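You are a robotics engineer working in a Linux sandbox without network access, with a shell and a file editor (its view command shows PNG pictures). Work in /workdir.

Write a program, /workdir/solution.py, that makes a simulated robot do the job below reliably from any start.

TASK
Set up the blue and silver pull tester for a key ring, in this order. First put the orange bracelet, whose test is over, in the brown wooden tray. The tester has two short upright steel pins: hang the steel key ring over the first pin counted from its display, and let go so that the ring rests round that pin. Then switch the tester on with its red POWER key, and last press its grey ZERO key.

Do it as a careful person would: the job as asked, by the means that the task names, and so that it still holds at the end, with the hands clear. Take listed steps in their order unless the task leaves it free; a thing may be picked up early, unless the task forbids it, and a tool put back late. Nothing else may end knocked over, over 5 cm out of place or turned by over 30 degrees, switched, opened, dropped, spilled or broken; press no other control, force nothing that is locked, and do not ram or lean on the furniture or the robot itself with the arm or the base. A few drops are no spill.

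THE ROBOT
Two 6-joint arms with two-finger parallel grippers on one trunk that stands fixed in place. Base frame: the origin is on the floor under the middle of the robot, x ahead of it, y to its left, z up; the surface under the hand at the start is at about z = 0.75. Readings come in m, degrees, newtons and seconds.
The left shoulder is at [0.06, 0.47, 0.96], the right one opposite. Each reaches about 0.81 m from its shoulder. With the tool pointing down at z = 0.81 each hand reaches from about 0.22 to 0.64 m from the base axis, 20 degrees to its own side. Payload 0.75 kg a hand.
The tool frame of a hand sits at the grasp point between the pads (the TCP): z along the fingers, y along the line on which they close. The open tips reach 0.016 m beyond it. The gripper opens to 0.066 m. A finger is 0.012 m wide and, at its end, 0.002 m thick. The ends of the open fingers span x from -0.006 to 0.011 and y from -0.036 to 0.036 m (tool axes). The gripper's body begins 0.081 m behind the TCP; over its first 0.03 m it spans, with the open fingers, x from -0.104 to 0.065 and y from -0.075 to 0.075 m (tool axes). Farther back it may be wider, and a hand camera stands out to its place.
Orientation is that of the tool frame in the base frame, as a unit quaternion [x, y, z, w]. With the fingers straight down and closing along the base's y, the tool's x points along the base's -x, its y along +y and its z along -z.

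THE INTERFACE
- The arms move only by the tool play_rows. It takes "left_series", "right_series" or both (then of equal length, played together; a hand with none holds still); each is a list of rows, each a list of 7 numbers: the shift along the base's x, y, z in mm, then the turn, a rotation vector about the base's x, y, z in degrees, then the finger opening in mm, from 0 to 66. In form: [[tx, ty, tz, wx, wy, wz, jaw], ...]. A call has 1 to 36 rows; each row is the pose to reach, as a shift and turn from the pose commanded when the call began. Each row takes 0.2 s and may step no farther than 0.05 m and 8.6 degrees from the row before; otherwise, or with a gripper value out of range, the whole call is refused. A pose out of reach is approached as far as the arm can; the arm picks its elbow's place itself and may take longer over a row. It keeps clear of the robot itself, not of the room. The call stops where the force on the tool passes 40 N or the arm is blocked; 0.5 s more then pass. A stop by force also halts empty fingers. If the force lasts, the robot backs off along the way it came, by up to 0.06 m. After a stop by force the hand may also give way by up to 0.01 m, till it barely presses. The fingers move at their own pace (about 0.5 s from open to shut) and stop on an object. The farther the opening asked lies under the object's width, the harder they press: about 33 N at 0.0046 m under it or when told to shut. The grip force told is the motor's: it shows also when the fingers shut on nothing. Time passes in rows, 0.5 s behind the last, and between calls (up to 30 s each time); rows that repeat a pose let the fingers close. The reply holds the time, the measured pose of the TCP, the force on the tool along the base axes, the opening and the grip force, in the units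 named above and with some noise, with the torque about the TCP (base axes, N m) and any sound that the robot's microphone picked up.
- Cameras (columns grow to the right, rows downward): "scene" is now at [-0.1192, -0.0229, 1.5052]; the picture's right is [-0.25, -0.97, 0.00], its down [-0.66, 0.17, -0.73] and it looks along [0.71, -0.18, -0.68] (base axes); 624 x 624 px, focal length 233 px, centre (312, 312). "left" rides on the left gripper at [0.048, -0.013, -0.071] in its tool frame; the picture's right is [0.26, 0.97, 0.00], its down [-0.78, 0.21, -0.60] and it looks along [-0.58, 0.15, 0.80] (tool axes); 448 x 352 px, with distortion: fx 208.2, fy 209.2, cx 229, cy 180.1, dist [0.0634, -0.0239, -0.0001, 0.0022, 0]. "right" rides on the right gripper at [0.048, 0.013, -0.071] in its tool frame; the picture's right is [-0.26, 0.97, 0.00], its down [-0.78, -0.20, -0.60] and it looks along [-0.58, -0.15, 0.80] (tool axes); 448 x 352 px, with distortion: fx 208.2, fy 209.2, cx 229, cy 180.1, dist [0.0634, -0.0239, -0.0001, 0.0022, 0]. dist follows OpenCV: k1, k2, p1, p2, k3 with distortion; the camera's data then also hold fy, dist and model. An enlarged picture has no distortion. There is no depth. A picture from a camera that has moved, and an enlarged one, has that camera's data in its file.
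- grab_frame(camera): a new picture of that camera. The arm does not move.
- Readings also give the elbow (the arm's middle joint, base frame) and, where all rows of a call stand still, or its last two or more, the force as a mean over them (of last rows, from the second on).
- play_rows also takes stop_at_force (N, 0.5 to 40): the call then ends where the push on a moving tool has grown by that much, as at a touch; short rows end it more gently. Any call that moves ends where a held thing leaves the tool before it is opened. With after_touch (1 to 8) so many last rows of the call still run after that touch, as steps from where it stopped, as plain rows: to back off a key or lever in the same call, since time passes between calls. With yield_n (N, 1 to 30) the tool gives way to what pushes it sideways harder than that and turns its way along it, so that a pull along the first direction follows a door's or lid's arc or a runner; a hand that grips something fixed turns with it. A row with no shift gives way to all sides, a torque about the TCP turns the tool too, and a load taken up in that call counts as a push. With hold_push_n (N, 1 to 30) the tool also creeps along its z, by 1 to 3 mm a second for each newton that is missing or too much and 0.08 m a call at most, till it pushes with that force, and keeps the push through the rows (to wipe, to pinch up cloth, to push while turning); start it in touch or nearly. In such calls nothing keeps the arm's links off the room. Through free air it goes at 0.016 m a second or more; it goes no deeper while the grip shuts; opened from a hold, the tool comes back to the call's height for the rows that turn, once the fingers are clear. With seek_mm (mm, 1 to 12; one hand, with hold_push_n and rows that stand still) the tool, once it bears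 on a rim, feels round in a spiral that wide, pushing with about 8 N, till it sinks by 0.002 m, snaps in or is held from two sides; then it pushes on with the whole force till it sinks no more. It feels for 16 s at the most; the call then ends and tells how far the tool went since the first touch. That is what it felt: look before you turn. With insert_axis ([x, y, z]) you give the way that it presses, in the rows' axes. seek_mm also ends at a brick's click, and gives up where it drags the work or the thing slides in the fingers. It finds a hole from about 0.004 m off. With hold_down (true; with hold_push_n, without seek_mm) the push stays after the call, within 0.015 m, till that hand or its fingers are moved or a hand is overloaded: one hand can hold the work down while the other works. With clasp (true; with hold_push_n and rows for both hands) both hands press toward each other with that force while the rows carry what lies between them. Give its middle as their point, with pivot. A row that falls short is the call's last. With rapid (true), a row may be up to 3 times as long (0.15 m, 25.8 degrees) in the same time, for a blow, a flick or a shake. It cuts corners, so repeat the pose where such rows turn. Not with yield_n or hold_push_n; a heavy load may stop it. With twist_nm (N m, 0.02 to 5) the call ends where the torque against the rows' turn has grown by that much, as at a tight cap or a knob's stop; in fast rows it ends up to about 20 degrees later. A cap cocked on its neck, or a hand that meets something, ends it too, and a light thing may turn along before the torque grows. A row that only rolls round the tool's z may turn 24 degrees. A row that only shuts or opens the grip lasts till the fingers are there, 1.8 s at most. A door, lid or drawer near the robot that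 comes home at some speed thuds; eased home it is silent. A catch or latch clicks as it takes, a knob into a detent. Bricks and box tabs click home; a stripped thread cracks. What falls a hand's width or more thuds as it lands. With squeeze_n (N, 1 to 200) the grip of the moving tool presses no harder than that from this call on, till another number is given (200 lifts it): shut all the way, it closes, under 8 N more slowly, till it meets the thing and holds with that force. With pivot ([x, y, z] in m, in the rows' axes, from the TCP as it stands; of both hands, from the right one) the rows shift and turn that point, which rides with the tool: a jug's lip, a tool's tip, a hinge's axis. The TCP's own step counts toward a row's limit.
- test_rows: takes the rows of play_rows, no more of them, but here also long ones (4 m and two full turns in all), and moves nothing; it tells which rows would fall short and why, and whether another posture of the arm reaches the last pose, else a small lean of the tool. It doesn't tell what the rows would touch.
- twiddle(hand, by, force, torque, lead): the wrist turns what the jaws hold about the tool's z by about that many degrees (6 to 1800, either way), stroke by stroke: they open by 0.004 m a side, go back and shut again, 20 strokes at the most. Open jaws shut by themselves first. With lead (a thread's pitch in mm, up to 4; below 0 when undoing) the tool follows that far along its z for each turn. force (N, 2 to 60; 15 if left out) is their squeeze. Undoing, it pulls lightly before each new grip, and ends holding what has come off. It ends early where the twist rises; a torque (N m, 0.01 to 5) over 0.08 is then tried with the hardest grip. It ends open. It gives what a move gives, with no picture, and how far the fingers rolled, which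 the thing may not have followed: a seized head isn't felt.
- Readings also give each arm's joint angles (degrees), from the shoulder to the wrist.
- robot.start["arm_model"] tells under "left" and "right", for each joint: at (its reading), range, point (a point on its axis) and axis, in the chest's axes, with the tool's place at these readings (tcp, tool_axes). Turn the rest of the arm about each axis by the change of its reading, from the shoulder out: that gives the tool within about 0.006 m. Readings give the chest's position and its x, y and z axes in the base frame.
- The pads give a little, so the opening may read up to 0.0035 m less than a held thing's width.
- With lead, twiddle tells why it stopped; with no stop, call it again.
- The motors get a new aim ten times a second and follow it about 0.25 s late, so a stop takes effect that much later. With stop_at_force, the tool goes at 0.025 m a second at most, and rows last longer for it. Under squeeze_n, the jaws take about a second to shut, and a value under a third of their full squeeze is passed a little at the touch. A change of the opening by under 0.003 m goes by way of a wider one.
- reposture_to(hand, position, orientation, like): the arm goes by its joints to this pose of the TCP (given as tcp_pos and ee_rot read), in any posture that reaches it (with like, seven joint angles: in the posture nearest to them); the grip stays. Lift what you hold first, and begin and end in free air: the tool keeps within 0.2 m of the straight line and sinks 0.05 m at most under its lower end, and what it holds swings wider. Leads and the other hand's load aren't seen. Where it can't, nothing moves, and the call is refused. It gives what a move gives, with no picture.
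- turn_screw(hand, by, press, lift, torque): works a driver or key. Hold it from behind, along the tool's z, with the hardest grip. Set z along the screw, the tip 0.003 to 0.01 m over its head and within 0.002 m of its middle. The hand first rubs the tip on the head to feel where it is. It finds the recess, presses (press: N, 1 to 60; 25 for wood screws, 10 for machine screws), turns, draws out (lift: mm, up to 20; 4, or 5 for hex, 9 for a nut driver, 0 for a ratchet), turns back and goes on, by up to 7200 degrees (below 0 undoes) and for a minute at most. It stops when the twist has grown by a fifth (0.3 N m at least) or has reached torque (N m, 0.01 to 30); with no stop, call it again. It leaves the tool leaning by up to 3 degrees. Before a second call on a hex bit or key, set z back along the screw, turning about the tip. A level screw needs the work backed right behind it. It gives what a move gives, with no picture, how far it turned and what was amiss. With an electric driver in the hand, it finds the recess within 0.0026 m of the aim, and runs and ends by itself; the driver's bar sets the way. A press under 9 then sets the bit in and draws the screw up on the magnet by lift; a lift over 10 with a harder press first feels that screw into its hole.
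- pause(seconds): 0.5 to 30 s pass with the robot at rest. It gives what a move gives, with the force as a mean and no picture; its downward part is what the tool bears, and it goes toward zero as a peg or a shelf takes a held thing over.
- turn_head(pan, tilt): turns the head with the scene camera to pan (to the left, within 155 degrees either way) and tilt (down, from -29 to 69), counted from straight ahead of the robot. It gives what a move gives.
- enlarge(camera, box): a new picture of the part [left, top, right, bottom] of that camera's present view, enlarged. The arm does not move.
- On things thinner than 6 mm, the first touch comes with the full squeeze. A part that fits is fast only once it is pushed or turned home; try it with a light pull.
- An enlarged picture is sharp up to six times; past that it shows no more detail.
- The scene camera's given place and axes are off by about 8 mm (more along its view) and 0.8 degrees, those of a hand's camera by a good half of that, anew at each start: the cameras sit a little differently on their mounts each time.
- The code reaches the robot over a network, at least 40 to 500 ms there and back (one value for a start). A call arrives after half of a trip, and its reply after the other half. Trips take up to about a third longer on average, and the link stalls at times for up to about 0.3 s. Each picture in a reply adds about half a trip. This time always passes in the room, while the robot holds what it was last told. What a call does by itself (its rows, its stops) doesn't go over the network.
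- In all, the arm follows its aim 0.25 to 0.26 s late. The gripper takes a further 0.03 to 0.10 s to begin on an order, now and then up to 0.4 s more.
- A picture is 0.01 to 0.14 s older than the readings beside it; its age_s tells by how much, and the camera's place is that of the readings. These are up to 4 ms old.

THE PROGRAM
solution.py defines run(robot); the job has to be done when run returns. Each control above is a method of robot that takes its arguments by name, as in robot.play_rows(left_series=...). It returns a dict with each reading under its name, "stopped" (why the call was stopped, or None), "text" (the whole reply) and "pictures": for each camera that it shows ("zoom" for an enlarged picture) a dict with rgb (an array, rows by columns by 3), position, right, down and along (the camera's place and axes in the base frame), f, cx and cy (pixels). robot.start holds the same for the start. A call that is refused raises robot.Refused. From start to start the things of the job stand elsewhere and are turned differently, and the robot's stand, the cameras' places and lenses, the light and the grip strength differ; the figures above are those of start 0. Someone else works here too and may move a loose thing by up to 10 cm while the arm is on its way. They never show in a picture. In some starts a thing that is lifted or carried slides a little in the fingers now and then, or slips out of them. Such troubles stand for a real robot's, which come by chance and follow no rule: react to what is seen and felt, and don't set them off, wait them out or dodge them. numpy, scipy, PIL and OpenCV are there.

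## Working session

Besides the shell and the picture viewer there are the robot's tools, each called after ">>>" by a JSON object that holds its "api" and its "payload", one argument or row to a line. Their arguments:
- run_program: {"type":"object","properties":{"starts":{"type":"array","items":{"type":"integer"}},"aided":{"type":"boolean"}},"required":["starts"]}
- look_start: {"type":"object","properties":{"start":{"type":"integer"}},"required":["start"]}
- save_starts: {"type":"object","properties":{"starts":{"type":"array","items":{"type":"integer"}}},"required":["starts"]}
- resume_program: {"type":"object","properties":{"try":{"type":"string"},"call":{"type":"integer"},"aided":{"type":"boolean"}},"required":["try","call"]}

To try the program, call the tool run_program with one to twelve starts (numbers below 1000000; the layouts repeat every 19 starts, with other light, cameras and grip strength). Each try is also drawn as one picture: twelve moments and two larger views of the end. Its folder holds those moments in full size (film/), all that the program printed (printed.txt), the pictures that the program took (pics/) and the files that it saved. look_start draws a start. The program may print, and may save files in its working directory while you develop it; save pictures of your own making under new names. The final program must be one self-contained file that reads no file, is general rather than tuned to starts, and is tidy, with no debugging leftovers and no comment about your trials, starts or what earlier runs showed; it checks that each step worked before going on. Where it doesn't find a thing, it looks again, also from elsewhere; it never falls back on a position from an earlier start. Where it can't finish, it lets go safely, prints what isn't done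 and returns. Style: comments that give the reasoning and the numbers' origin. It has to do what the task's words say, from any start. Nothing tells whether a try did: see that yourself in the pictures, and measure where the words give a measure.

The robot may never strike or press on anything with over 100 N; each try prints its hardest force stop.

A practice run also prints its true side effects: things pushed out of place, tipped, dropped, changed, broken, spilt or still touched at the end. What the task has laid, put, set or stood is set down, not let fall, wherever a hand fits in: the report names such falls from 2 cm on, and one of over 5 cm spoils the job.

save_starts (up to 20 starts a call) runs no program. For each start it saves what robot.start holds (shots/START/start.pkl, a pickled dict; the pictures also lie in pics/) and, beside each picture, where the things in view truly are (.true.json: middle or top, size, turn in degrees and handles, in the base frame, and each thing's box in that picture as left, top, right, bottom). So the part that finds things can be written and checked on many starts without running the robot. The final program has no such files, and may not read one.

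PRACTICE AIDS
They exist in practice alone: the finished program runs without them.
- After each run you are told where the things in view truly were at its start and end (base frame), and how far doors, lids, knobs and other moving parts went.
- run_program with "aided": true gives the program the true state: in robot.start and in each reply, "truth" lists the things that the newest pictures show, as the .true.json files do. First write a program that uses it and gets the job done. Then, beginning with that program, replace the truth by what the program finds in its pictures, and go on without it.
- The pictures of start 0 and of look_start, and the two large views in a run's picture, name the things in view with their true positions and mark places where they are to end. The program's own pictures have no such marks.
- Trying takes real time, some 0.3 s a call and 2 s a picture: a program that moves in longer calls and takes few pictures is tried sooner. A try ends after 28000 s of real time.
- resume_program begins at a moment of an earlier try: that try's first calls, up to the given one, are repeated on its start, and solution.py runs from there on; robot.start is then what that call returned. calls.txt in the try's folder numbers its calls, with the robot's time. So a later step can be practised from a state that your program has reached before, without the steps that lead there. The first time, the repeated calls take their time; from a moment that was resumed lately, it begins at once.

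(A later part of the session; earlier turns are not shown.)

View /workdir/pics/m.png

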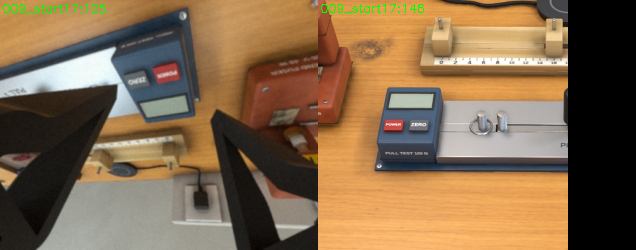

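```bash
cd /workdir && ls -la . src dev runs && cat build.sh && cat src/a_core.py
```

```text
.:
total 92
drwxr-xr-x  9 agent agent  4096 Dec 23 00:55 .
drwxr-xr-x 22 root  root   4096 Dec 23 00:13 ..
drwxr-xr-x  2 agent agent  4096 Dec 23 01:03 __pycache__
-rwxr-xr-x  1 agent agent   201 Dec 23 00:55 build.sh
drwxr-xr-x  2 agent agent  4096 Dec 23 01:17 dev
-rw-r--r--  1 agent agent   729 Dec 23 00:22 mont.py
drwxr-xr-x  2 agent agent  4096 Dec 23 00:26 pics
drwxr-xr-x 24 agent agent  4096 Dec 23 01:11 runs
drwxr-xr-x 21 agent agent  4096 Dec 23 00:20 shots
-rw-r--r--  1 agent agent 42882 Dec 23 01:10 solution.py
drwxr-xr-x  2 agent agent  4096 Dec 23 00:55 src
drwxr-xr-x  3 agent agent  4096 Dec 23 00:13 start0
-rw-r--r--  1 agent agent   940 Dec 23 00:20 summ.py

dev:
total 356
drwxr-xr-x 2 agent agent   4096 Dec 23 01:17 .
drwxr-xr-x 9 agent agent   4096 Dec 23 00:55 ..
-rw-r--r-- 1 agent agent   2021 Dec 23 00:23 base.py
-rw-r--r-- 1 agent agent  29699 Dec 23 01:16 err.pkl
-rw-r--r-- 1 agent agent   2527 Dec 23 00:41 exp1.py
-rw-r--r-- 1 agent agent   1825 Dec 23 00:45 exp2.py
-rw-r--r-- 1 agent agent    761 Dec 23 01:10 exp3.py
-rw-r--r-- 1 agent agent   5769 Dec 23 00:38 fit.py
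-rw-r--r-- 1 agent agent   2729 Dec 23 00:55 hooks.py
-rw-r--r-- 1 agent agent   1174 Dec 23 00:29 kin.py
-rwxr-xr-x 1 agent agent    233 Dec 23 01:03 lg.sh
-rw-r--r-- 1 agent agent   1161 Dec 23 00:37 mounts.pkl
-rw-r--r-- 1 agent agent 208808 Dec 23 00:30 obs.pkl
-rw-r--r-- 1 agent agent    499 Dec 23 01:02 show.py
-rw-r--r-- 1 agent agent   1266 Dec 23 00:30 t1.py
-rw-r--r-- 1 agent agent   1566 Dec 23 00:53 t10.py
-rw-r--r-- 1 agent agent   1638 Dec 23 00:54 t11.py
-rw-r--r-- 1 agent agent    911 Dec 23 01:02 t12.py
-rw-r--r-- 1 agent agent   1434 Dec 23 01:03 t13.py
-rw-r--r-- 1 agent agent   2084 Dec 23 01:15 t14.py
-rw-r--r-- 1 agent agent    873 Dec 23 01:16 t15.py
-rw-r--r-- 1 agent agent    484 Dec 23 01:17 t16.py
-rw-r--r-- 1 agent agent   2950 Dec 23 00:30 t2.py
-rw-r--r-- 1 agent agent   3652 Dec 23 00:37 t3.py
-rw-r--r-- 1 agent agent   2524 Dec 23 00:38 t4.py
-rw-r--r-- 1 agent agent   1100 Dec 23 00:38 t5.py
-rw-r--r-- 1 agent agent   1472 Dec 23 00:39 t6.py
-rw-r--r-- 1 agent agent   1179 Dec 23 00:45 t7.py
-rw-r--r-- 1 agent agent    219 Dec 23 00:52 t8.py
-rw-r--r-- 1 agent agent   2471 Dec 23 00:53 t9.py
-rw-r--r-- 1 agent agent   1201 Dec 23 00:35 util.py

runs:
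total 96
drwxr-xr-x 24 agent agent 4096 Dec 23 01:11 .
drwxr-xr-x  9 agent agent 4096 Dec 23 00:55 ..
drwxr-xr-x  4 agent agent 4096 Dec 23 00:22 002_start0
drwxr-xr-x  4 agent agent 4096 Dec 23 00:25 003_start0
drwxr-xr-x  4 agent agent 4096 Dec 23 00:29 004_start0
drwxr-xr-x  4 agent agent 4096 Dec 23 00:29 004_start15
drwxr-xr-x  4 agent agent 4096 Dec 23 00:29 004_start4
drwxr-xr-x  4 agent agent 4096 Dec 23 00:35 005_start1
drwxr-xr-x  4 agent agent 4096 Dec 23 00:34 005_start13
drwxr-xr-x  4 agent agent 4096 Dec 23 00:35 005_start17
drwxr-xr-x  4 agent agent 4096 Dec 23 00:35 005_start2
drwxr-xr-x  4 agent agent 4096 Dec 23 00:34 005_start6
drwxr-xr-x  4 agent agent 4096 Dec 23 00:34 005_start8
drwxr-xr-x  4 agent agent 4096 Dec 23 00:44 006_start0
drwxr-xr-x  4 agent agent 4096 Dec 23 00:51 007_start0
drwxr-xr-x  4 agent agent 4096 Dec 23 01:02 008_start1
drwxr-xr-x  4 agent agent 4096 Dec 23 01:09 009_start0
drwxr-xr-x  4 agent agent 4096 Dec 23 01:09 009_start1
drwxr-xr-x  4 agent agent 4096 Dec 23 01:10 009_start17
drwxr-xr-x  4 agent agent 4096 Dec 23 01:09 009_start8
drwxr-xr-x  4 agent agent 4096 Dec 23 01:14 010_start0
drwxr-xr-x  4 agent agent 4096 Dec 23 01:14 010_start17
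drwxr-xr-x  4 agent agent 4096 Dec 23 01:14 010_start4
drwxr-xr-x  4 agent agent 4096 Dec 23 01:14 010_start8

src:
total 52
drwxr-xr-x 2 agent agent  4096 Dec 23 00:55 .
drwxr-xr-x 9 agent agent  4096 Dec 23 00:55 ..
-rw-r--r-- 1 agent agent 12256 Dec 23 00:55 a_core.py
-rw-r--r-- 1 agent agent  6073 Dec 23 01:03 b_see.py
-rw-r--r-- 1 agent agent 13420 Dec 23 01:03 c_arm.py
-rw-r--r-- 1 agent agent  7643 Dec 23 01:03 d_job.py
#!/bin/bash
cd /workdir; cat src/a_core.py src/b_see.py src/c_arm.py src/d_job.py > solution.py
[ "$1" = dev ] && cat dev/hooks.py >> solution.py
python3 -m py_compile solution.py && wc -l solution.py
"""Set up the pull tester: bracelet into the tray, ring over the first pin, POWER, ZERO.

The ring may miss the pin by 5 mm at most, but the head camera is off by up to 20 mm on the
desk and the hands by several millimetres and degrees. So the tester, which is screwed down and
has crisp edges, serves as the common reference: a model of it is fitted to the pictures, which
corrects the head camera and each arm. Each hand camera is calibrated on its own fingertips.

Lengths are in mm and angles in degrees. Positions are in the base frame with z counted from
the desk. A hand's pose is that of the middle between the ends of its fingers, in the tool's axes.
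"""
import itertools

import cv2
import numpy as np
from scipy import ndimage
from scipy.optimize import least_squares
from scipy.spatial.transform import Rotation

DESK = np.array([0.0, 0.0, 750.0])      # as the job states it; the tester's fit takes up the rest
UP = np.array([0.0, 0.0, 1.0])
BENCH = np.array([450.0, 0.0, 0.0])     # the middle of what the two arms reach

# The tester as boxes (x, y and z from, to) with their rough colours, measured in pictures. Its
# origin is on the desk under the first pin, x points away from its user, y toward its display.
WOOD, BLUE = (205, 150, 80), (60, 85, 115)
TESTER_PARTS = {
    "foot": ((-60, 60, -183, 137, 0, 3.7), BLUE),
    "bed": ((-50, 50, -173, 56.5, 3, 17.9), BLUE),
    "deck": ((-50, 50, -173, 56.5, 17.9, 18), (175, 175, 180)),
    "console": ((-50, 50, 56.5, 128.6, 3, 43), BLUE),       # 46 high, but its edges are rounded
    "bezel": ((6, 38, 62, 124, 45.5, 46.2), (45, 45, 45)),
    "display": ((9, 35, 65, 121, 46.2, 46.3), (165, 180, 160)),
    "POWER": ((-32, -16, 97, 121, 46, 50), (190, 50, 50)),
    "ZERO": ((-32, -16, 65, 89, 46, 50), (105, 108, 112)),
}
DECK_Z, CONSOLE_Z, PIN_TOP, PIN_GAP = 18.0, 46.0, 46.0, 26.0
# What the hands keep off: the boxes above, the two pins and the knob of the slide.
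OBSTACLES = np.array([box for box, _ in TESTER_PARTS.values()]
                     + [(-6, 6, -32, 6, 18, PIN_TOP), (-12, 12, -130, -106, 18, 82)], float)

# The fingers' ends are 10 wide and lie 16 beyond the TCP, 4.5 toward the camera. FINGER is the
# outline of one as the hand camera sees it, with y counted outward from its pad.
TIP = np.array([4.5, 0.0, 16.0])
FINGER = np.array([[13.5, 80, -42], [13.5, 20, -42], [5, 1.5, 0], [5, 0, 0], [-5, 0, 0],
                   [-26, 5.4, -60], [-26, 5.4, -86], [-26, 80, -86]])
# The rest of the hand as boxes: the camera, and the gripper's body as the job gives it.
HAND = [(32, 58, -26, 26, -100, -74), (-108, 60, -75, 75, -130, -97)]
WRIST = 216.0       # from the wrist to the fingertips, by the arm's model
# Friction lets each joint trail its command. These are four fifths of the measured trail, so
# that making up for it does not overshoot.
TRAIL = np.array([0.13, 0.9, 0.4, 0.1, 0.25, 0.1])


class Trouble(Exception):
    """A step did not work; the text says what was seen or felt."""


# ---------------------------------------------------------------------------------- geometry

class Pose:
    """A rigid motion: call it on points, multiply it to chain."""

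    def __init__(self, axes, at):
        self.axes, self.at = np.asarray(axes, float), np.asarray(at, float)

    def __call__(self, points):
        return np.asarray(points) @ self.axes.T + self.at

    def __mul__(self, other):
        return Pose(self.axes @ other.axes, self(other.at))

    def inverse(self):
        return Pose(self.axes.T, -self.at @ self.axes)

    def shifted(self, by):
        return Pose(self.axes, self.at + by)

    def at_height(self, z):
        return Pose(self.axes, [*self.at[:2], z])


def turn(vector):
    return Rotation.from_rotvec(vector, degrees=True).as_matrix()


def turn_between(old, new):
    return Rotation.from_matrix(new @ old.T).as_rotvec(degrees=True)


def bearing(vector):
    return np.degrees(np.arctan2(vector[1], vector[0]))


def wrapped(angle):
    return (angle + 180) % 360 - 180


def apart(a, b):
    """Distance as seen from above."""
    return np.linalg.norm((np.asarray(a) - b)[..., :2], axis=-1)


def hand_axes(heading, lean):
    """Fingers that point down and by lean toward heading, close level, with the camera behind."""
    return turn(UP * heading) @ turn([0, 180 - lean, 0])


def grid(half_x, half_y, step):
    """Level points round the origin, as rows (x) by columns (y) by 3."""
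    x, y = (np.arange(-int(half / step), int(half / step) + 1) * step for half in (half_x, half_y))
    return np.stack([*np.meshgrid(x, y, indexing="ij"), np.zeros((len(x), len(y)))], -1)


# ---------------------------------------------------------------------------------- pictures

class View:
    """A picture without distortion, and its camera's pose. What is not seen reads as NaN."""

    def __init__(self, picture, pose=None):
        self.rgb = np.array(picture["rgb"], np.float32)
        self.focal = picture["f"]
        self.centre = np.array([picture["cx"], picture["cy"]]) - 0.5
        axes = Rotation.from_matrix(np.c_[picture["right"], picture["down"], picture["along"]])
        self.pose = pose or Pose(axes.as_matrix(), np.array(picture["position"]) * 1000 - DESK)

    def pixels(self, points):
        local = self.pose.inverse()(points)
        return local[..., :2] / np.maximum(local[..., 2:], 1.0) * self.focal + self.centre

    def rays(self, pixels):
        flat = (pixels - self.centre) / self.focal
        return np.concatenate([flat, np.ones_like(flat[..., :1])], -1) @ self.pose.axes.T

    def read(self, pixels):
        return cv2.remap(self.rgb, np.clip(pixels, -9, 9999).astype(np.float32), None,
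                         cv2.INTER_LINEAR, borderValue=(np.nan,) * 3)

    def colours(self, points):
        return self.read(self.pixels(points))

    def against_wood(self, points):
        """The points' tints less those of the wood in this picture, which cancels its colour cast."""
        red, yellow, light = everywhere = tints(self.rgb[::4, ::4])
        wood = (red + yellow > 0.4) & (light > 4)
        return [tint - (np.median(all_over[wood]) if wood.any() else 0)
                for tint, all_over in zip(tints(self.colours(points)), everywhere)]


def tints(rgb):
    """log(red / green), log(green / blue) and log(green): brightness leaves the first two alone."""
    red, green, blue = np.moveaxis(np.log(rgb + 8), -1, 0)
    return red - green, green - blue, green


def best_match(image, template):
    """How well the template fits at best, and how many rows and columns off the middle."""
    scores = cv2.matchTemplate(np.float32(image), np.float32(template), cv2.TM_CCOEFF_NORMED)
    best = np.unravel_index(scores.argmax(), scores.shape)
    return scores[best], np.array(best) - np.array(scores.shape) // 2


class Model:
    """A thing made of coloured boxes that stands on the desk, to be fitted to pictures."""

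    def __init__(self, parts):
        boxes = np.array([box for box, _ in parts], float)
        self.low, self.high = boxes[:, 0::2], boxes[:, 1::2]
        self.paint = np.array([colour for _, colour in parts] + [WOOD], float)
        points, tangents = [], []
        for low, high in zip(self.low, self.high):
            for axis in np.nonzero(high - low > 9)[0]:
                for sides in ((0, 0, 0), (0, 0, 1), (0, 1, 0), (0, 1, 1)):
                    corner = np.where(np.roll(sides, axis), high, low)
                    for run in np.arange(2.5, (high - low)[axis] - 2, 2.5):
                        points.append(corner + np.eye(3)[axis] * run)
                        tangents.append(np.eye(3)[axis])
        self.points, self.tangents = np.array(points), np.array(tangents)

    def cast(self, place, eye, rays):
        """The colour that each ray meets, and after how many of its lengths."""
        eye, rays = place.inverse()(eye), (rays @ place.axes)[..., None, :] + 1e-12
        one, two = (self.low - eye) / rays, (self.high - eye) / rays
        enter, leave = np.minimum(one, two).max(-1), np.maximum(one, two).min(-1)
        enter = np.where((enter <= leave) & (enter > 0), enter, np.inf)
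        depth = enter.min(-1)
        return self.paint[np.where(np.isfinite(depth), enter.argmin(-1), -1)], depth

    def match(self, view, place, middle, half, search, step):
        """Slide the model's look round its point middle over the view: (score, level shift)."""
        def contrast(rgb):
            red, yellow, light = tints(np.where(np.isnan(rgb), 100, rgb))
            return np.dstack([2 * red, 2 * yellow, light])

        eye, middle = view.pose.at, place(middle)
        look, _ = self.cast(place, eye, grid(half, half, step) + middle - eye)
        seen = view.colours(grid(half + search, half + search, step) + middle)
        score, offset = best_match(contrast(seen), contrast(look))
        return score, np.array([*offset, 0]) * step

    def edges(self, view, place, reach):
        """Seek the visible edges within reach pixels: points, normals, pixels found, how many sought."""
        points = place(self.points)
        pixels = view.pixels(points)
        along = view.pixels(place(self.points + self.tangents)) - pixels
        normals = along[:, ::-1] * [-1, 1] / (np.linalg.norm(along, axis=1, keepdims=True) + 1e-9)
        casts = [self.cast(place, view.pose.at, view.rays(pixels + normals * side))
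                 for side in (-2, -0.3, 0, 0.3, 2)]
        (far_a, _), (near_a, _), (_, depth), (near_b, _), (far_b, _) = casts
        steps = np.arange(-reach - 1.5, reach + 1.6, 0.5)
        across = view.read(pixels[:, None] + normals[:, None] * steps[:, None])
        # An edge is of use if nothing hides it and it parts two colours, each 2 pixels wide.
        use = ((depth > view.pose.inverse()(points)[:, 2] - 0.5) & np.isfinite(across).all((1, 2))
               & (far_a == near_a).all(1) & (far_b == near_b).all(1) & (near_a != near_b).any(1))
        points, pixels, normals, across = points[use], pixels[use], normals[use], across[use]
        expected = (near_b - near_a)[use]
        size = np.linalg.norm(expected, axis=1)
        change, steps = across[:, 4:] - across[:, :-4], steps[2:-2]
        right = np.einsum("nkc,nc->nk", change, expected / size[:, None])
        strength = right - 0.7 * np.sqrt(np.maximum((change ** 2).sum(-1) - right ** 2, 0))
        peak = (strength * np.exp(-0.5 * (steps / reach) ** 2))[:, 1:-1].argmax(1) + 1
        before, top, after = (strength[np.arange(len(peak)), peak + k] for k in (-1, 0, 1))
        between = 0.25 * (before - after) / np.minimum(before - 2 * top + after, -1e-6)
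        found = pixels + normals * (steps[peak] + np.clip(between, -0.5, 0.5))[:, None]
        clear = top > 0.12 * size
        return points[clear], normals[clear], found[clear], len(points)

    def fit(self, view, arrange, spread, reaches):
        """Find the numbers that lay the model's edges on the picture's: (numbers, share that fit).

        arrange(numbers) gives the camera's pose and the model's place; spread tells how far from
        zero each number is likely to be.
        """
        def misses(numbers):
            view.pose, moved = arrange(numbers)
            return ((view.pixels(moved(local)) - found) * normals).sum(1)

        def costs(numbers):
            # Errors run alike along an edge, so all points count as 30, each good to 0.4 pixels.
            miss, scale = misses(numbers), reach / 4
            robust = np.sign(miss) * scale * np.sqrt(np.log1p((miss / scale) ** 2))
            return np.r_[robust * np.sqrt(30 / len(miss)) / 0.4, numbers / spread]

        numbers = np.zeros(len(spread))
        for reach in reaches:
            view.pose, place = arrange(numbers)
            points, normals, found, sought = self.edges(view, place, reach)
            if len(points) < 60:
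                return numbers, 0.0
            local = place.inverse()(points)
            numbers = least_squares(costs, numbers, method="lm", x_scale=spread, max_nfev=150).x
        return numbers, (np.abs(misses(numbers)) < 1).sum() / sought


TESTER = Model(list(TESTER_PARTS.values()))


def top_of(part):
    x0, x1, y0, y1, _, z1 = TESTER_PARTS[part][0]
    return np.array([(x0 + x1) / 2, (y0 + y1) / 2, z1])
```

```bash
cd /workdir && cat src/b_see.py
```

```text
BROWN = (105, 75, 55)
# The tray is 220 by 200 by 25, less its rounded edges.
TRAY = Model([(box, BROWN) for box in (
    (-110, 110, -99, 99, 3, 4), (-110, -106, -99, 99, 3, 22), (106, 110, -99, 99, 3, 22),
    (-110, 110, -99, -96, 3, 22), (-110, 110, 96, 99, 3, 22))])
TRAY_FLOOR = np.array([105.0, 95.0, 4.0])       # half length, half width, height


class Loop:
    """A ring-shaped thing, known by a band of its shade with none of it gap mm to either side."""

    def __init__(self, name, radius, gap, heights, shade):
        self.name, self.radius, self.gap, self.heights, self.shade = name, radius, gap, heights, shade

    def find(self, view, near, search):
        """The best place for it within search mm of a point on its support: (score 0..1, centre)."""
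        step = max(self.gap / 12, min(search / 150, self.gap / 4))
        pad = int((self.radius + self.gap) / step) + 1
        points = grid(search + pad * step, search + pad * step, step) + near
        # Seen at a slant, only the thing's footprint has its shade at all of its heights.
        shade = np.min([self.shade(*view.against_wood(points + UP * z)) for z in self.heights], 0)
        seen = np.isfinite(shade)
        total, weight = (cv2.GaussianBlur(np.float32(image), (0, 0), 0.2 * self.gap / step)
                         for image in (np.where(seen, shade, 0), seen))
        shade, size = np.where(seen, total / (weight + 1e-6), np.nan), len(points) - 2 * pad
        scores = np.zeros((size, size), np.float32)
        for angle in np.radians(np.arange(0, 360, 15)):
            radii = self.radius + self.gap * np.array([-1, 0, 1])
            corners = np.int32(np.round(np.outer(radii, [np.cos(angle), np.sin(angle)]) / step)) + pad
            inside, band, outside = (shade[i:i + size, j:j + size] for i, j in corners)
            # A hidden stretch counts a little, so that a half-hidden loop is still found.
            scores += np.nan_to_num(np.tanh(2 * (band - np.maximum(inside, outside))), nan=0.2) / 24
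        best = np.unravel_index(scores.argmax(), scores.shape)
        return scores[best], points[best[0] + pad, best[1] + pad]


# Against the wood, log(red / green) is 0.4 higher on the bracelet, log(red / blue) 0.9 lower on steel.
BRACELET = Loop("bracelet", 33, 17, (5, 15),
                lambda red, yellow, light: np.clip(red / 0.15 - 0.8, 0, 1) * np.clip(yellow / 0.2 + 2.5, 0, 1))
RING = Loop("ring", 14.7, 6, (3.3,), lambda red, yellow, light: np.maximum(-(red + yellow) / 0.4, 0))


class Head:
    """The head with its camera."""

    def __init__(self, robot):
        self.robot = robot
        self.mount = Pose(np.eye(3), np.zeros(3))       # from the camera's given pose to its true one
        self.whole = None

    def turn(self, pan, tilt):
        self.robot.turn_head(pan=pan, tilt=tilt)
        self.whole = View(self.robot.grab_frame(camera="scene")["pictures"]["scene"])

    def look(self, point, half):
        """An enlarged picture of what lies within about half mm of a point."""
        size = self.whole.rgb.shape[0]
        depth = self.whole.pose.inverse()(point)[2]
        reach = np.clip(half * self.whole.focal / depth, size / 14, size / 2)
        middle = np.clip(self.whole.pixels(point), reach, size - reach)
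        box = [int(number) for number in (*(middle - reach), *(middle + reach))]
        view = View(self.robot.enlarge(camera="scene", box=box)["pictures"]["zoom"])
        view.pose = view.pose * self.mount
        return view

    def search(self, model, middle, half, turns):
        """Where on the desk the model's part round its point middle matches best."""
        view, matches = self.look(BENCH, 520), []
        for axes in turn(np.outer(turns, UP)):
            place = Pose(axes, BENCH - axes @ middle * [1, 1, 0])
            score, shift = model.match(view, place, middle, half, 480, half / 24)
            matches.append((score, place.shifted(shift)))
        return max(matches, key=lambda match: match[0])[1]

    def find_tester(self):
        """The tester's place. Its known size and level stand also correct the camera's pose."""
        def arrange(numbers):
            return (given * Pose(turn(numbers[3:6]), numbers[:3]),
                    place * Pose(turn(UP * numbers[8]), [*numbers[6:8], 0]))

        place = self.search(TESTER, np.array([0, 80, 30]), 85, np.arange(-90, 91, 10))
        view = self.look(place([0, -20, 20]), 190)
        given = view.pose
        numbers, share = TESTER.fit(view, arrange, np.array([8, 8, 12, 0.8, 0.8, 0.8, 25, 25, 6]),
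                                    (12, 8, 6, 4, 3, 2, 2))
        if share < 0.6:
            raise Trouble("the tester is not seen")
        camera, tester = arrange(numbers)
        self.mount = self.mount * given.inverse() * camera
        return tester

    def find_tray(self):
        """The tray's place, and a picture of it."""
        def arrange(numbers):
            return view.pose, place * Pose(turn(UP * numbers[2]), [*numbers[:2], 0])

        place = self.search(TRAY, UP * 10, 150, np.arange(-90, 90, 10))
        view = self.look(place.at, 165)
        numbers, share = TRAY.fit(view, arrange, np.array([15, 15, 6]), (16, 10, 6, 4))
        if share < 0.25:
            raise Trouble("the tray is not seen")
        return arrange(numbers)[1], view


def free_spot(view, tray, reached_from):
    """The nearest place on the tray's floor with room for the bracelet, or else the roomiest."""
    step = 1.5
    points = tray(grid(*TRAY_FLOOR[:2], step) + UP * TRAY_FLOOR[2])
    shades = np.dstack([cv2.GaussianBlur(tint, (0, 0), 1) for tint in tints(view.colours(points))])
    # The floor's grain and shadows stay within these differences from its middle colour.
    bare = (np.abs(shades - np.nanmedian(shades, (0, 1))) < [0.2, 0.25, 0.9]).all(-1)
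    room = ndimage.distance_transform_edt(np.pad(~ndimage.binary_opening(~bare), 1))[1:-1, 1:-1] * step
    roomy = points[room >= min(room.max(), 48)]     # the bracelet's longer half is 41
    return roomy[apart(roomy, reached_from).argmin()]
```

```bash
cd /workdir && cat src/c_arm.py
```

```text
# -------------------------------------------------------------------------------------- arms

class Chain:
    """An arm's kinematics, from the robot's own model of it."""

    def __init__(self, start, side):
        model = start["arm_model"][side]
        chest = Pose(np.transpose(start["chest axes"]), np.array(start["chest position"]) * 1000 - DESK)
        self.real = np.linalg.norm(model["axis"], axis=1) > 0.5      # one listed joint is a dummy
        self.angles = np.array(model["at"])[self.real]
        self.limits = np.array(model["range"])[self.real].T
        self.points = chest(np.array(model["point"]) * 1000)[self.real]
        self.axes = (np.array(model["axis"]) @ chest.axes.T)[self.real]
        axes = Rotation.from_matrix(np.transpose(model["tool_axes"])).as_matrix()
        self.tip = chest * Pose(axes, np.array(model["tcp"]) * 1000 + axes @ TIP)
        self.shoulder = self.points[1]

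    def forward(self, angles):
        """The hand's pose, and its shift and turn for a degree at each joint."""
        link, axes, points = Pose(np.eye(3), np.zeros(3)), [], []
        for axis, point, turned in zip(self.axes, self.points,
                                       turn(self.axes * (angles - self.angles)[:, None])):
            axes.append(link.axes @ axis)
            points.append(link(point))
            link = link * Pose(turned, point - turned @ point)
        pose = link * self.tip
        return pose, np.c_[np.radians(np.cross(axes, pose.at - points)), axes].T

    def solve(self, goal, angles):
        """The joint angles for a pose, by damped Newton steps from the given ones."""
        for _ in range(25):
            pose, rates = self.forward(angles)
            error = np.r_[goal.at - pose.at, turn_between(pose.axes, goal.axes)]
            if np.abs(error).max() < 0.01:
                break
            step = np.linalg.solve(rates.T @ rates + 0.003 * np.eye(6), rates.T @ error)
            angles = np.clip(angles + step * min(1, 20 / np.abs(step).max()), *self.limits)
        return angles


class Arm:
    """One arm with its gripper and camera. Its poses are true ones, as far as they are known."""

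    def __init__(self, robot, side):
        self.robot, self.side = robot, side
        self.chain = Chain(robot.start, side)
        self.take(robot.start)
        self.jaw = 66.0
        self.trail = np.zeros(6)                            # each joint's command minus its reading
        self.error = Pose(np.eye(3), np.zeros(3))           # turn and shift from read to true
        self.mount = self.read.inverse() * View(robot.start["pictures"][side]).pose
        self.calibrated = False
        self.inward = -np.sign(self.chain.shoulder[1])      # the way to turn toward the other arm
        self.way_back = []                                  # to where the held thing was taken up

    def take(self, reply):
        axes = Rotation.from_quat(reply[self.side + "_ee_rot"]).as_matrix()
        self.read = Pose(axes, np.array(reply[self.side + "_tcp_pos"]) * 1000 - DESK + axes @ TIP)
        self.angles = self.chain.solve(self.read, np.array(reply[self.side + "_joint angles"])[self.chain.real])
        self.width = reply[self.side + "_gripper_width"] * 1000
        self.upward_force = reply[self.side + "_force"][2]

    def corrected(self, read):
        return Pose(self.error.axes @ read.axes, read.at + self.error.at)

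    def as_read(self, true):
        return Pose(self.error.axes.T @ true.axes, true.at - self.error.at)

    @property
    def pose(self):
        return self.corrected(self.read)

    def outward(self, point):
        """The heading from the shoulder to a point."""
        return bearing(point - self.chain.shoulder)

    def lean_for(self, point):
        """The lean that keeps the elbow bent at a point.

        With the wrist over 550 from the shoulder, friction alone reads nearly as much as the 40 N
        that stop a call. Past 40 degrees the camera would come too near the desk.
        """
        beyond = apart(point, self.chain.shoulder) - 540
        return float(np.clip(np.degrees(np.arcsin(np.clip(beyond / WRIST, 0, 1))), 15, 40))

    def plan(self, goals, step):
        """Rows along straight lines through the goals, with the joint angles and trail after each.

        A joint that changes direction stands still until its command has crossed twice its
        trail, which is 20 mm at the hand for the shoulder. So the rows lead each joint by its trail.
        """
        angles, trail, start = self.angles, self.trail, self.read
        origin = self.chain.forward(angles + trail)[0]
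        plan = []
        for goal in goals:
            end = self.as_read(goal)
            shift, swing = end.at - start.at, turn_between(start.axes, end.axes)
            # 4.5 degrees of the 8.6 that a row may turn leave room for the lead to change sides.
            count = int(max(np.linalg.norm(shift) / step, np.linalg.norm(swing) / 4.5)) + 1
            for share in np.arange(1, count + 1) / count:
                on_line = Pose(turn(swing * share) @ start.axes, start.at + shift * share)
                angles, earlier = self.chain.solve(on_line, angles), angles
                trail = np.clip(trail + 15 * (angles - earlier), np.minimum(trail, -TRAIL), np.maximum(trail, TRAIL))
                plain, led = self.chain.forward(angles)[0], self.chain.forward(angles + trail)[0]
                row = [*(on_line.at + led.at - plain.at - origin.at),
                       *turn_between(origin.axes, led.axes @ plain.axes.T @ on_line.axes), self.jaw]
                plan.append(([float(number) for number in row], angles, trail))
            start = end
        return plan

    def manages(self, goals, tester, load):
        """Whether the arm gets through the goals at ease, with the points of load in its hand."""
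        boxes = [np.mgrid[x0:x1:12j, y0:y1:12j, z0:z1:3j].reshape(3, -1).T for x0, x1, y0, y1, z0, z1 in HAND]
        finger = np.linspace(FINGER[[2, 4]], FINGER[[1, 5]], 9).reshape(-1, 3) + [0, self.jaw / 2, 0]
        hand = np.vstack([*boxes, finger, finger * [1, -1, 1], load])
        for row, angles, _ in self.plan(goals, 20):
            points = (tester.inverse() * self.corrected(self.chain.forward(angles)[0]))(hand)[:, None]
            gaps = np.maximum(OBSTACLES[:, 0::2] - points, points - OBSTACLES[:, 1::2]).max(-1)
            # With its elbow or its wrist nearly straight, the arm cannot follow a line.
            if gaps.min() < 4 or min(angles[2] - 25, angles[4] - 15, np.abs(self.chain.limits - angles).min() - 3) < 0:
                return False
        # The robot knows its own body best. The 6 mm toward it leave room for corrections.
        ends = [self.as_read(goal) for goal in goals]
        rows = [[*(end.at - self.read.at - [6, 0, 0]), *turn_between(self.read.axes, end.axes), self.jaw] for end in ends]
        return "fall short" not in self.robot.test_rows(**{self.side + "_series": np.array(rows).tolist()})["text"]

    def play(self, rows, **options):
        reply = self.robot.play_rows(**{self.side + "_series": rows}, **options)
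        self.take(reply)
        if reply["stopped"]:
            self.trail = np.zeros(6)
            raise Trouble(reply["stopped"])

    def move(self, *goals, step=25):
        """One go through the goals. A call has 36 rows at most, and the last one lets the arm settle."""
        for goal in goals:
            for _ in range(3):
                plan, before = self.plan([goal], step), self.angles
                row, angles, trail = plan[:35][-1]
                self.play([row for row, _, _ in plan[:35]] + [row])
                # A joint that stood still has stored the step that it was to make.
                stood = (np.abs(self.angles - before) < 0.12) & (len(plan) == 1)
                self.trail = np.where(stood, np.clip(trail + angles - self.angles, -2 * TRAIL, 2 * TRAIL),
                                      np.clip(trail, -TRAIL, TRAIL))
                if len(plan) <= 35:
                    break

    def travel(self, goal):
        """Go to a pose over the top of the tester, whose knob is 82 high."""
        if self.pose.at[2] < 100:
            self.move(self.pose.at_height(115))
        if goal.at[2] < 100:
            self.move(goal.at_height(115))
        self.move(goal)

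    def park(self):
        """Leave the head camera a free view of the desk."""
        aside = Pose(hand_axes(0, 0), self.chain.shoulder + [240, -90 * self.inward, 90])
        if apart(self.pose.at, aside.at) > 40:
            self.travel(aside)

    def settle(self, goal, within):
        """Move, and correct until the readings are within so many mm of the goal, or twice that in height."""
        for _ in range(6):
            self.move(goal, step=15)
            off = np.linalg.norm((self.pose.at - goal.at) * [1, 1, 0.5])
            if off < within and np.linalg.norm(turn_between(self.pose.axes, goal.axes)) < 0.5 * within:
                return
        if off > within + 4:
            raise Trouble(f"the {self.side} hand stays {off:.0f} mm from its aim")

    def touch_down(self, goal, beyond):
        """Sink in short steps until something bears the hand, or it is beyond mm under the goal.

        Gives the height left. Friction reads as 3 to 8 N on the way down, so a touch is known by the
        hand falling behind its steps while the force grows past what it read in free air.
        """
        free_force, behind = 5.0, 0.0
        height = self.pose.at[2] - goal.at[2]
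        for _ in range(40):
            stride = np.clip(height / 2.5, 1.5, 5)
            self.move(goal.shifted(UP * (height - stride)))
            sunk = height + goal.at[2] - self.pose.at[2]
            height -= sunk
            behind = behind + stride - sunk if sunk < stride / 2 else 0.0
            if not behind:
                free_force = np.clip(self.upward_force, free_force, 10)
            # Where a touch is due, less proof will do.
            if (height < -beyond or self.upward_force > free_force + (3 if height < 5 else 6)
                    or (height < 5 and behind > 4 and self.upward_force > 2)):
                break
        return height

    def grip(self, jaw):
        self.jaw = float(jaw)
        self.play([[0.0] * 6 + [self.jaw]] * 4)

    def finger_mask(self, view, pose):
        mask = np.zeros(view.rgb.shape[:2], np.uint8)
        for side in (1, -1):
            outline = view.pixels(pose((FINGER + [0, self.width / 2, 0]) * [1, side, 1]))
            cv2.fillPoly(mask, [np.int32(np.round(outline * 16))], 255, cv2.LINE_AA, 4)
        return mask

    def picture(self, box):
        reply = self.robot.enlarge(camera=self.side, box=list(box))
        return View(reply["pictures"]["zoom"], self.pose * self.mount)

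    def look(self, box=(0, 0, 448, 352)):
        """A picture of the hand camera, with the fingers blanked out."""
        view = self.picture(box)
        view.rgb[ndimage.binary_dilation(self.finger_mask(view, self.pose), iterations=2)] = np.nan
        return view

    def find_mount(self):
        """Shift the camera on its mount until both fingertips are drawn where they are seen.

        Its turn on the mount is under half a degree, which the shift takes up near the fingers.
        """
        view, pose = self.picture((100, 45, 356, 246)), self.pose
        tips = pose([[0, self.width / 2, 0], [0, -self.width / 2, 0]])
        seen, mount = np.log(cv2.GaussianBlur(view.rgb[..., 0], (0, 0), 0.7) + 40), self.mount

        def misses(place):
            view.pose = pose * Pose(mount.axes, place)
            return (view.pixels(tips) - found).ravel()

        for reach in (55, 4):       # 55 pixels are 15 mm, three times the stated error
            drawn, found, worst = 255 - self.finger_mask(view, pose), [], 1.0
            for tip in view.pixels(tips):
                score, offset = best_match(cv2.getRectSubPix(seen, (57 + 2 * reach,) * 2, tuple(tip)),
                                           cv2.getRectSubPix(drawn, (57, 57), tuple(tip)))
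                found.append(tip + offset[::-1])
                worst = min(worst, score)
            mount = Pose(mount.axes, least_squares(misses, mount.at).x)
        if worst < 0.85 or np.abs(misses(mount.at)).max() > 3:
            return False
        self.mount = mount
        return True

    def locate(self, tester):
        """Correct the arm's error by how its camera sees the tester: (view, whether that worked)."""
        view, pose = self.look(), self.pose
        # The stated error is some mm and up to 6 degrees; between postures it changes far less.
        spread, reaches = np.repeat([2.5, 0.6], 3), (10, 6, 4, 3, 2)
        if not self.calibrated:
            spread, reaches = np.repeat([20.0, 5.0], 3), (10, 8, 6, 4, 3, 2, 2)
            pose = pose.shifted(-TESTER.match(view, tester, top_of("console"), 58, 52, 1.5)[1])

        def moved(numbers):
            return Pose(turn(numbers[3:]) @ pose.axes, pose.at + numbers[:3])

        numbers, share = TESTER.fit(view, lambda n: (moved(n) * self.mount, tester), spread, reaches)
        worked = share > 0.7 and np.abs(numbers / spread).max() < 3.5
        if worked:
            true = moved(numbers)
            self.error = Pose(true.axes @ self.read.axes.T, true.at - self.read.at)
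        view.pose = self.pose * self.mount
        return view, worked
```

```bash
cd /workdir && cat src/d_job.py; cat dev/hooks.py; cat dev/lg.sh dev/show.py dev/util.py
```

```text
# ----------------------------------------------------------------------------------- the job

class Job:
    """The steps. Each looks first, acts only if it is not done yet, and looks again afterwards."""

    def __init__(self, robot):
        self.robot, self.head = robot, Head(robot)
        self.left, self.right = Arm(robot, "left"), Arm(robot, "right")
        self.tester = None

    def survey(self, attempt):
        """Clear the view and aim the head, differently at each attempt."""
        self.left.park()
        self.right.park()
        self.head.turn(*((0, 52), (0, 52), (-15, 48), (15, 48))[attempt % 4])
        self.tester = self.tester or self.head.find_tester()

    def patrol(self, arm):
        """Poses from which a hand camera looks down on the desk between robot and tester."""
        return [Pose(hand_axes(60 * arm.inward, -12), [290, y * arm.inward, 130]) for y in (-200, -60, 60, -340, -480)]

    def calibrate(self, arm):
        if arm.calibrated:
            return
        arm.jaw = 50.0
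        for pose in self.patrol(arm):
            arm.travel(pose)
            if arm.find_mount():
                break
        else:
            raise Trouble(f"the {arm.side} camera does not see its fingertips")
        arm.jaw = 66.0
        console = self.tester(top_of("console"))
        for swing in (15, -10, 35):
            axes = hand_axes(arm.outward(console) + swing * arm.inward, 10)
            back = max(50, apart(console, arm.chain.shoulder) - 550)
            arm.travel(Pose(axes, console + turn(UP * bearing(axes[:, 2])) @ [-back, 0, 55 + back / 4]))
            if arm.locate(self.tester)[1]:
                arm.calibrated = True
                return
        raise Trouble(f"the {arm.side} camera does not see the tester")

    def seek(self, thing, arm):
        """Find a thing on the desk: with the head, and failing that with the hand camera."""
        _, centre = thing.find(self.head.look(BENCH, 520), BENCH, 500)
        score, centre = thing.find(self.head.look(centre, 100), centre, 15)
        if score > 0.45:
            return centre
        for pose in self.patrol(arm):
            arm.travel(pose)
            score, centre = thing.find(arm.look(), pose.at * [1, 1, 0], 200)
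            if score > 0.5:
                return centre
        raise Trouble(f"the {thing.name} is not seen")

    def pick_up(self, arm, thing, centre, lean, hold, onward):
        """Grip a thing so that its centre lies at hold in level axes of the hand; gives the way on."""
        def grasp_at(heading):
            return Pose(hand_axes(heading, lean), centre - turn(UP * heading) @ hold)

        arm.jaw = 46.0
        wanted = bearing(onward[0].axes[:, 2])
        rim = turn(np.outer(np.arange(0, 360, 15), UP))[:, 0] * thing.radius * 1.2
        load = (hold + rim) @ hand_axes(0, lean)
        for height, heading in itertools.product((onward[0].at[2], 110), sorted(
                np.arange(-35, 176, 15) * arm.inward, key=lambda heading: abs(heading - wanted))):
            grasp = grasp_at(heading)
            # Backing off along the fingers keeps the thing in the picture.
            hover = grasp.shifted(-grasp.axes[:, 2] * (25 + thing.radius))
            way = [grasp.at_height(height + centre[2]), onward[0].at_height(height), *onward[1:]]
            if arm.manages([hover.at_height(115), hover, grasp, *way], self.tester, load):
                break
        else:
            raise Trouble(f"the {thing.name} is out of the hand's reach")
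        arm.travel(hover)
        arm.settle(hover, 8)
        score, centre = thing.find(arm.look(), centre, 20)
        if score < 0.45:
            raise Trouble(f"the {thing.name} is no longer where it was")
        grasp = grasp_at(heading)
        arm.settle(grasp.at_height(centre[2] + 2 * thing.heights[-1] + 10), 4)
        arm.touch_down(grasp, 6 if thing is RING else 0)
        arm.look()
        arm.grip(0)
        arm.look()
        if not 2 < arm.width < 36:
            raise Trouble(f"the fingers missed the {thing.name}")
        way[0] = grasp.at_height(way[0].at[2])
        return way

    def stow_bracelet(self):
        arm = self.right
        tray, view = self.head.find_tray()
        spot = free_spot(view, tray, arm.chain.shoulder)
        centre = self.seek(BRACELET, arm)
        self.calibrate(arm)
        lean, outward = arm.lean_for(spot), arm.outward(spot)
        hold = np.array([-lean / 8, -BRACELET.radius, -11])

        def holding(point, heading):
            return Pose(hand_axes(heading, lean), point - turn(UP * heading) @ hold)

        seat = holding(spot, outward + 15)
        gate = holding((arm.chain.shoulder + turn(UP * outward) @ [330, 0, 0]) * [1, 1, 0] + UP * 40, outward + 70)
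        porch = holding(spot - turn(UP * outward) @ [190, 0, -38], outward + 40)
        way = self.pick_up(arm, BRACELET, centre, lean, hold, [gate, porch, seat.at_height(porch.at[2])])
        arm.move(*way[:3], step=15)
        arm.look()
        arm.settle(way[3], 8)
        arm.look()
        arm.touch_down(seat, 12)
        arm.grip(28)
        arm.move(arm.pose.at_height(60), step=10)
        arm.park()
        score, centre = BRACELET.find(self.head.look(tray.at, 165), spot, 100)

    def hang_ring(self):
        arm, tester = self.left, self.tester
        centre = self.seek(RING, arm)
        self.calibrate(arm)
        lean, heading = arm.lean_for(tester.at), bearing(tester.axes[:, 0]) - 70
        hold = np.array([-1.0, 0, -3.5])
        axes = hand_axes(heading, lean)
        gate, near = Pose(axes, tester([-105, 5, 40])), Pose(axes, tester([-38, 15, 64]))
        way = self.pick_up(arm, RING, centre, lean, hold, [gate, near])
        arm.move(*way[:2], step=15)
        score, centre = RING.find(arm.look((140, 70, 320, 211)), arm.pose.at + UP * hold[2], 12)
        held = arm.pose.inverse()(centre)
        arm.move(near, step=15)
        arm.locate(tester)
        seat = Pose(axes, tester([0, 2, DECK_Z]) - axes @ held)
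        arm.settle(seat.at_height(PIN_TOP + 15), 3)
        arm.look((140, 70, 320, 211))
        arm.touch_down(seat, 6)
        arm.look((140, 70, 320, 211))
        arm.grip(41)
        arm.move(arm.pose.at_height(70), step=10)
        arm.jaw = 66.0
        arm.move(Pose(hand_axes(heading, 5), tester([-15, 35, 70])))
        arm.look()
        arm.park()
        self.head.look(tester([0, 50, 30]), 100)

    def press(self, key):
        arm, top = self.left, self.tester(top_of(key))
        on_key = Pose(hand_axes(arm.outward(top), arm.lean_for(top)), top + UP * 2)
        arm.jaw = 66.0
        arm.travel(on_key.shifted(-60 * on_key.axes[:, 2]))
        arm.locate(self.tester)
        arm.jaw = 0.0
        arm.settle(on_key.shifted(UP * 14), 3)
        arm.touch_down(on_key, 8)
        arm.look()
        arm.move(on_key.shifted(UP * 30))
        arm.jaw = 66.0
        arm.move(on_key.shifted(-60 * on_key.axes[:, 2]))
        arm.locate(self.tester)
        arm.park()
        self.head.look(self.tester([0, 50, 30]), 100)

    def switch_on(self):
        self.press("POWER")

    def zero(self):
        self.press("ZERO")

    def let_go(self):
        for arm in (self.left, self.right):
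            arm.grip(46)
            arm.park()


def run(robot):
    job = Job(robot)
    for step in (job.stow_bracelet, job.hang_ring, job.switch_on, job.zero):
        for attempt in range(3):
            try:
                job.survey(attempt)
                step()
                break
            except (Trouble, robot.Refused) as trouble:
                print(step.__name__, trouble)
                job.let_go()

# ---- dev hooks
import pickle as _pk, time as _tm
np.set_printoptions(suppress=True, precision=1, linewidth=220)
_LOG=open('log.txt','w')
def dbg(*a): print(*a,file=_LOG,flush=True)
class _Rec:
    def __init__(s,robot): s._r=robot; s.start=robot.start; s.Refused=robot.Refused; s.log=[('start',{},robot.start)]; s.truth={}; s._t(robot.start)
    def _t(s,o):
        for t in o.get('truth') or []: s.truth[t['name']]=t
    def __getattr__(s,n):
        def f(**k):
            o=getattr(s._r,n)(**k); s.log.append((n,k,o)); s._t(o)
            if o.get('stopped'): dbg('   STOPPED',len(s.log)-1,o['stopped'])
            for key in o:
                if 'sound' in key or 'heard' in key: dbg('   SOUND',len(s.log)-1,o[key])
            return o
        return f
_R=[None]
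def _n(): return len(_R[0].log)-1
def _wrap(cls,name,show):
    f=getattr(cls,name)
    def g(self,*a,**k):
        r=f(self,*a,**k); dbg(_n(),name,*show(self,r,*a,**k)); return r
    setattr(cls,name,g)
_wrap(Arm,'move',lambda s,r,*g,**k:(s.side[0],g[-1].at,'err',s.pose.at-g[-1].at,turn_between(g[-1].axes,s.pose.axes),'Fz',s.upward_force,'w %.1f'%s.width,'q',s.angles.round().astype(int),_held(s)))
_wrap(Arm,'grip',lambda s,r,*a,**k:(a,'w %.1f'%s.width,s.pose.at,'Fz',s.upward_force,_held(s)))
_wrap(Arm,'touch_down',lambda s,r,*a,**k:(r,s.pose.at))
_wrap(Arm,'find_mount',lambda s,r:(r,s.mount.at))
_wrap(Arm,'locate',lambda s,r,*a:(r[1],s.error.at,turn_between(np.eye(3),s.error.axes)))
_wrap(Model,'fit',lambda s,r,*a:(r[0],'%.2f'%r[1]))
_run=run
def run(robot):
    _R[0]=rec=_Rec(robot)
    try: _run(rec)
    finally:
        dbg('cpu',_tm.process_time()); _pk.dump(rec.log,open('rec.pkl','wb'))
def _tr(n):
    t=_R[0].truth.get(n)
    return None if not t else np.array(t.get('centre',t.get('top')))*1000-DESK
_J=[None]
_ji=Job.__init__
def _jinit(s,r): _J[0]=s; _ji(s,r)
Job.__init__=_jinit
def _own(n):
    "truth in the program's frame"
    if _tr(n) is None or _J[0].tester is None: return np.full(3,np.nan)
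    return _J[0].tester(_tr(n)-_tr('tester pins')-[0,13,-18])
_N={'ring':'large key ring','bracelet':'orange bracelet'}
def _held(s):
    n=_N['ring' if s.side=='left' else 'bracelet'];d=_own(n)-s.pose.at
    if not np.linalg.norm(d)<60: return ''
    return 'obj %s tilt %s'%(d@turn(UP*bearing(s.pose.axes[:,2])),_R[0].truth[n].get('tilt'))
_wrap(Loop,'find',lambda s,r,*a:(s.name,'%.2f'%r[0],r[1],'err',(r[1]-_own(_N[s.name]))[:2]))
_wrap(Head,'find_tester',lambda s,r:(r.at,))
_wrap(Head,'find_tray',lambda s,r:(r[0].at,'err',r[0].at-_own('wooden tray')))
_wrap(Arm,'manages',lambda s,r,g,*a:(r,round(bearing(g[2].axes[:,2])),g[2].at))
_print=print
def print(*a,**k):
    _print(*a,**k)
    if 'file' not in k: dbg('PRINT',*a)
#!/bin/bash
# usage: lg.sh run from to
d=$(ls -d /workdir/runs/*$1 | tail -1)
sed -E 's/ +/ /g; s/\[ /[/g; s/\. / /g; s/\.\]/]/g; s/ \]/]/g' $d/log.txt | awk -v a=${2:-0} -v b=${3:-9999} '{if($1+0>0)n=$1+0} n>=a&&n<=b' | cut -c1-190
import sys,pickle; sys.path.insert(0,'dev')
from util import *
# usage: show.py cols height run:call,call ...
ims=[];lab=[];H=int(sys.argv[2])
for a in sys.argv[3:]:
    r,c=a.split(':');L=pickle.load(open(sorted(glob.glob(f'runs/*{r}/rec.pkl'))[-1],'rb'))
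    for i in c.split(','):
        im=list(L[int(i)][2]['pictures'].values())[0]['rgb'];k=H/im.shape[0]
        ims.append(cv2.resize(im,None,fx=k,fy=k,interpolation=cv2.INTER_AREA));lab.append(r+':'+i)
sheet(ims,int(sys.argv[1]),labels=lab)
import json,numpy as np,cv2,pickle,glob
from PIL import Image
def load(f):
    f=f.replace('.png','').replace('.json','')
    p=json.load(open(f+'.json'))
    for k in('position','right','down','along'): p[k]=np.array(p[k])
    p['rgb']=np.array(Image.open(f+'.png').convert('RGB')); p['file']=f
    return p
def back(p,u,v,z):
    d=p['along']+p['right']*(u-p['cx'])/p['f']+p['down']*(v-p['cy'])/p['f']
    return p['position']+d*(z-p['position'][2])/d[2]
def sheet(ims,cols,out='pics/m.png',labels=None):
    h=max(i.shape[0] for i in ims);w=max(i.shape[1] for i in ims);rows=(len(ims)+cols-1)//cols
    W=np.zeros((h*rows,w*cols,3),np.uint8)
    for i,im in enumerate(ims):
        if im.ndim==2: im=np.dstack([im]*3)
        W[h*(i//cols):h*(i//cols)+im.shape[0],w*(i%cols):w*(i%cols)+im.shape[1]]=im
        if labels: cv2.putText(W,str(labels[i]),(w*(i%cols)+2,h*(i//cols)+12),0,0.4,(0,255,0),1)
    Image.fromarray(W).save(out)
def tagged(tag,runs='runs/005_*'):
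    for d in sorted(glob.glob(runs)):
        fs=sorted(glob.glob(d+'/pics/*zoom.png'))
        for f,(t,o,T) in zip(fs,pickle.load(open(d+'/tags.pkl','rb'))):
            if t in tag.split(): yield d.split('start')[1],load(f),o,T
```

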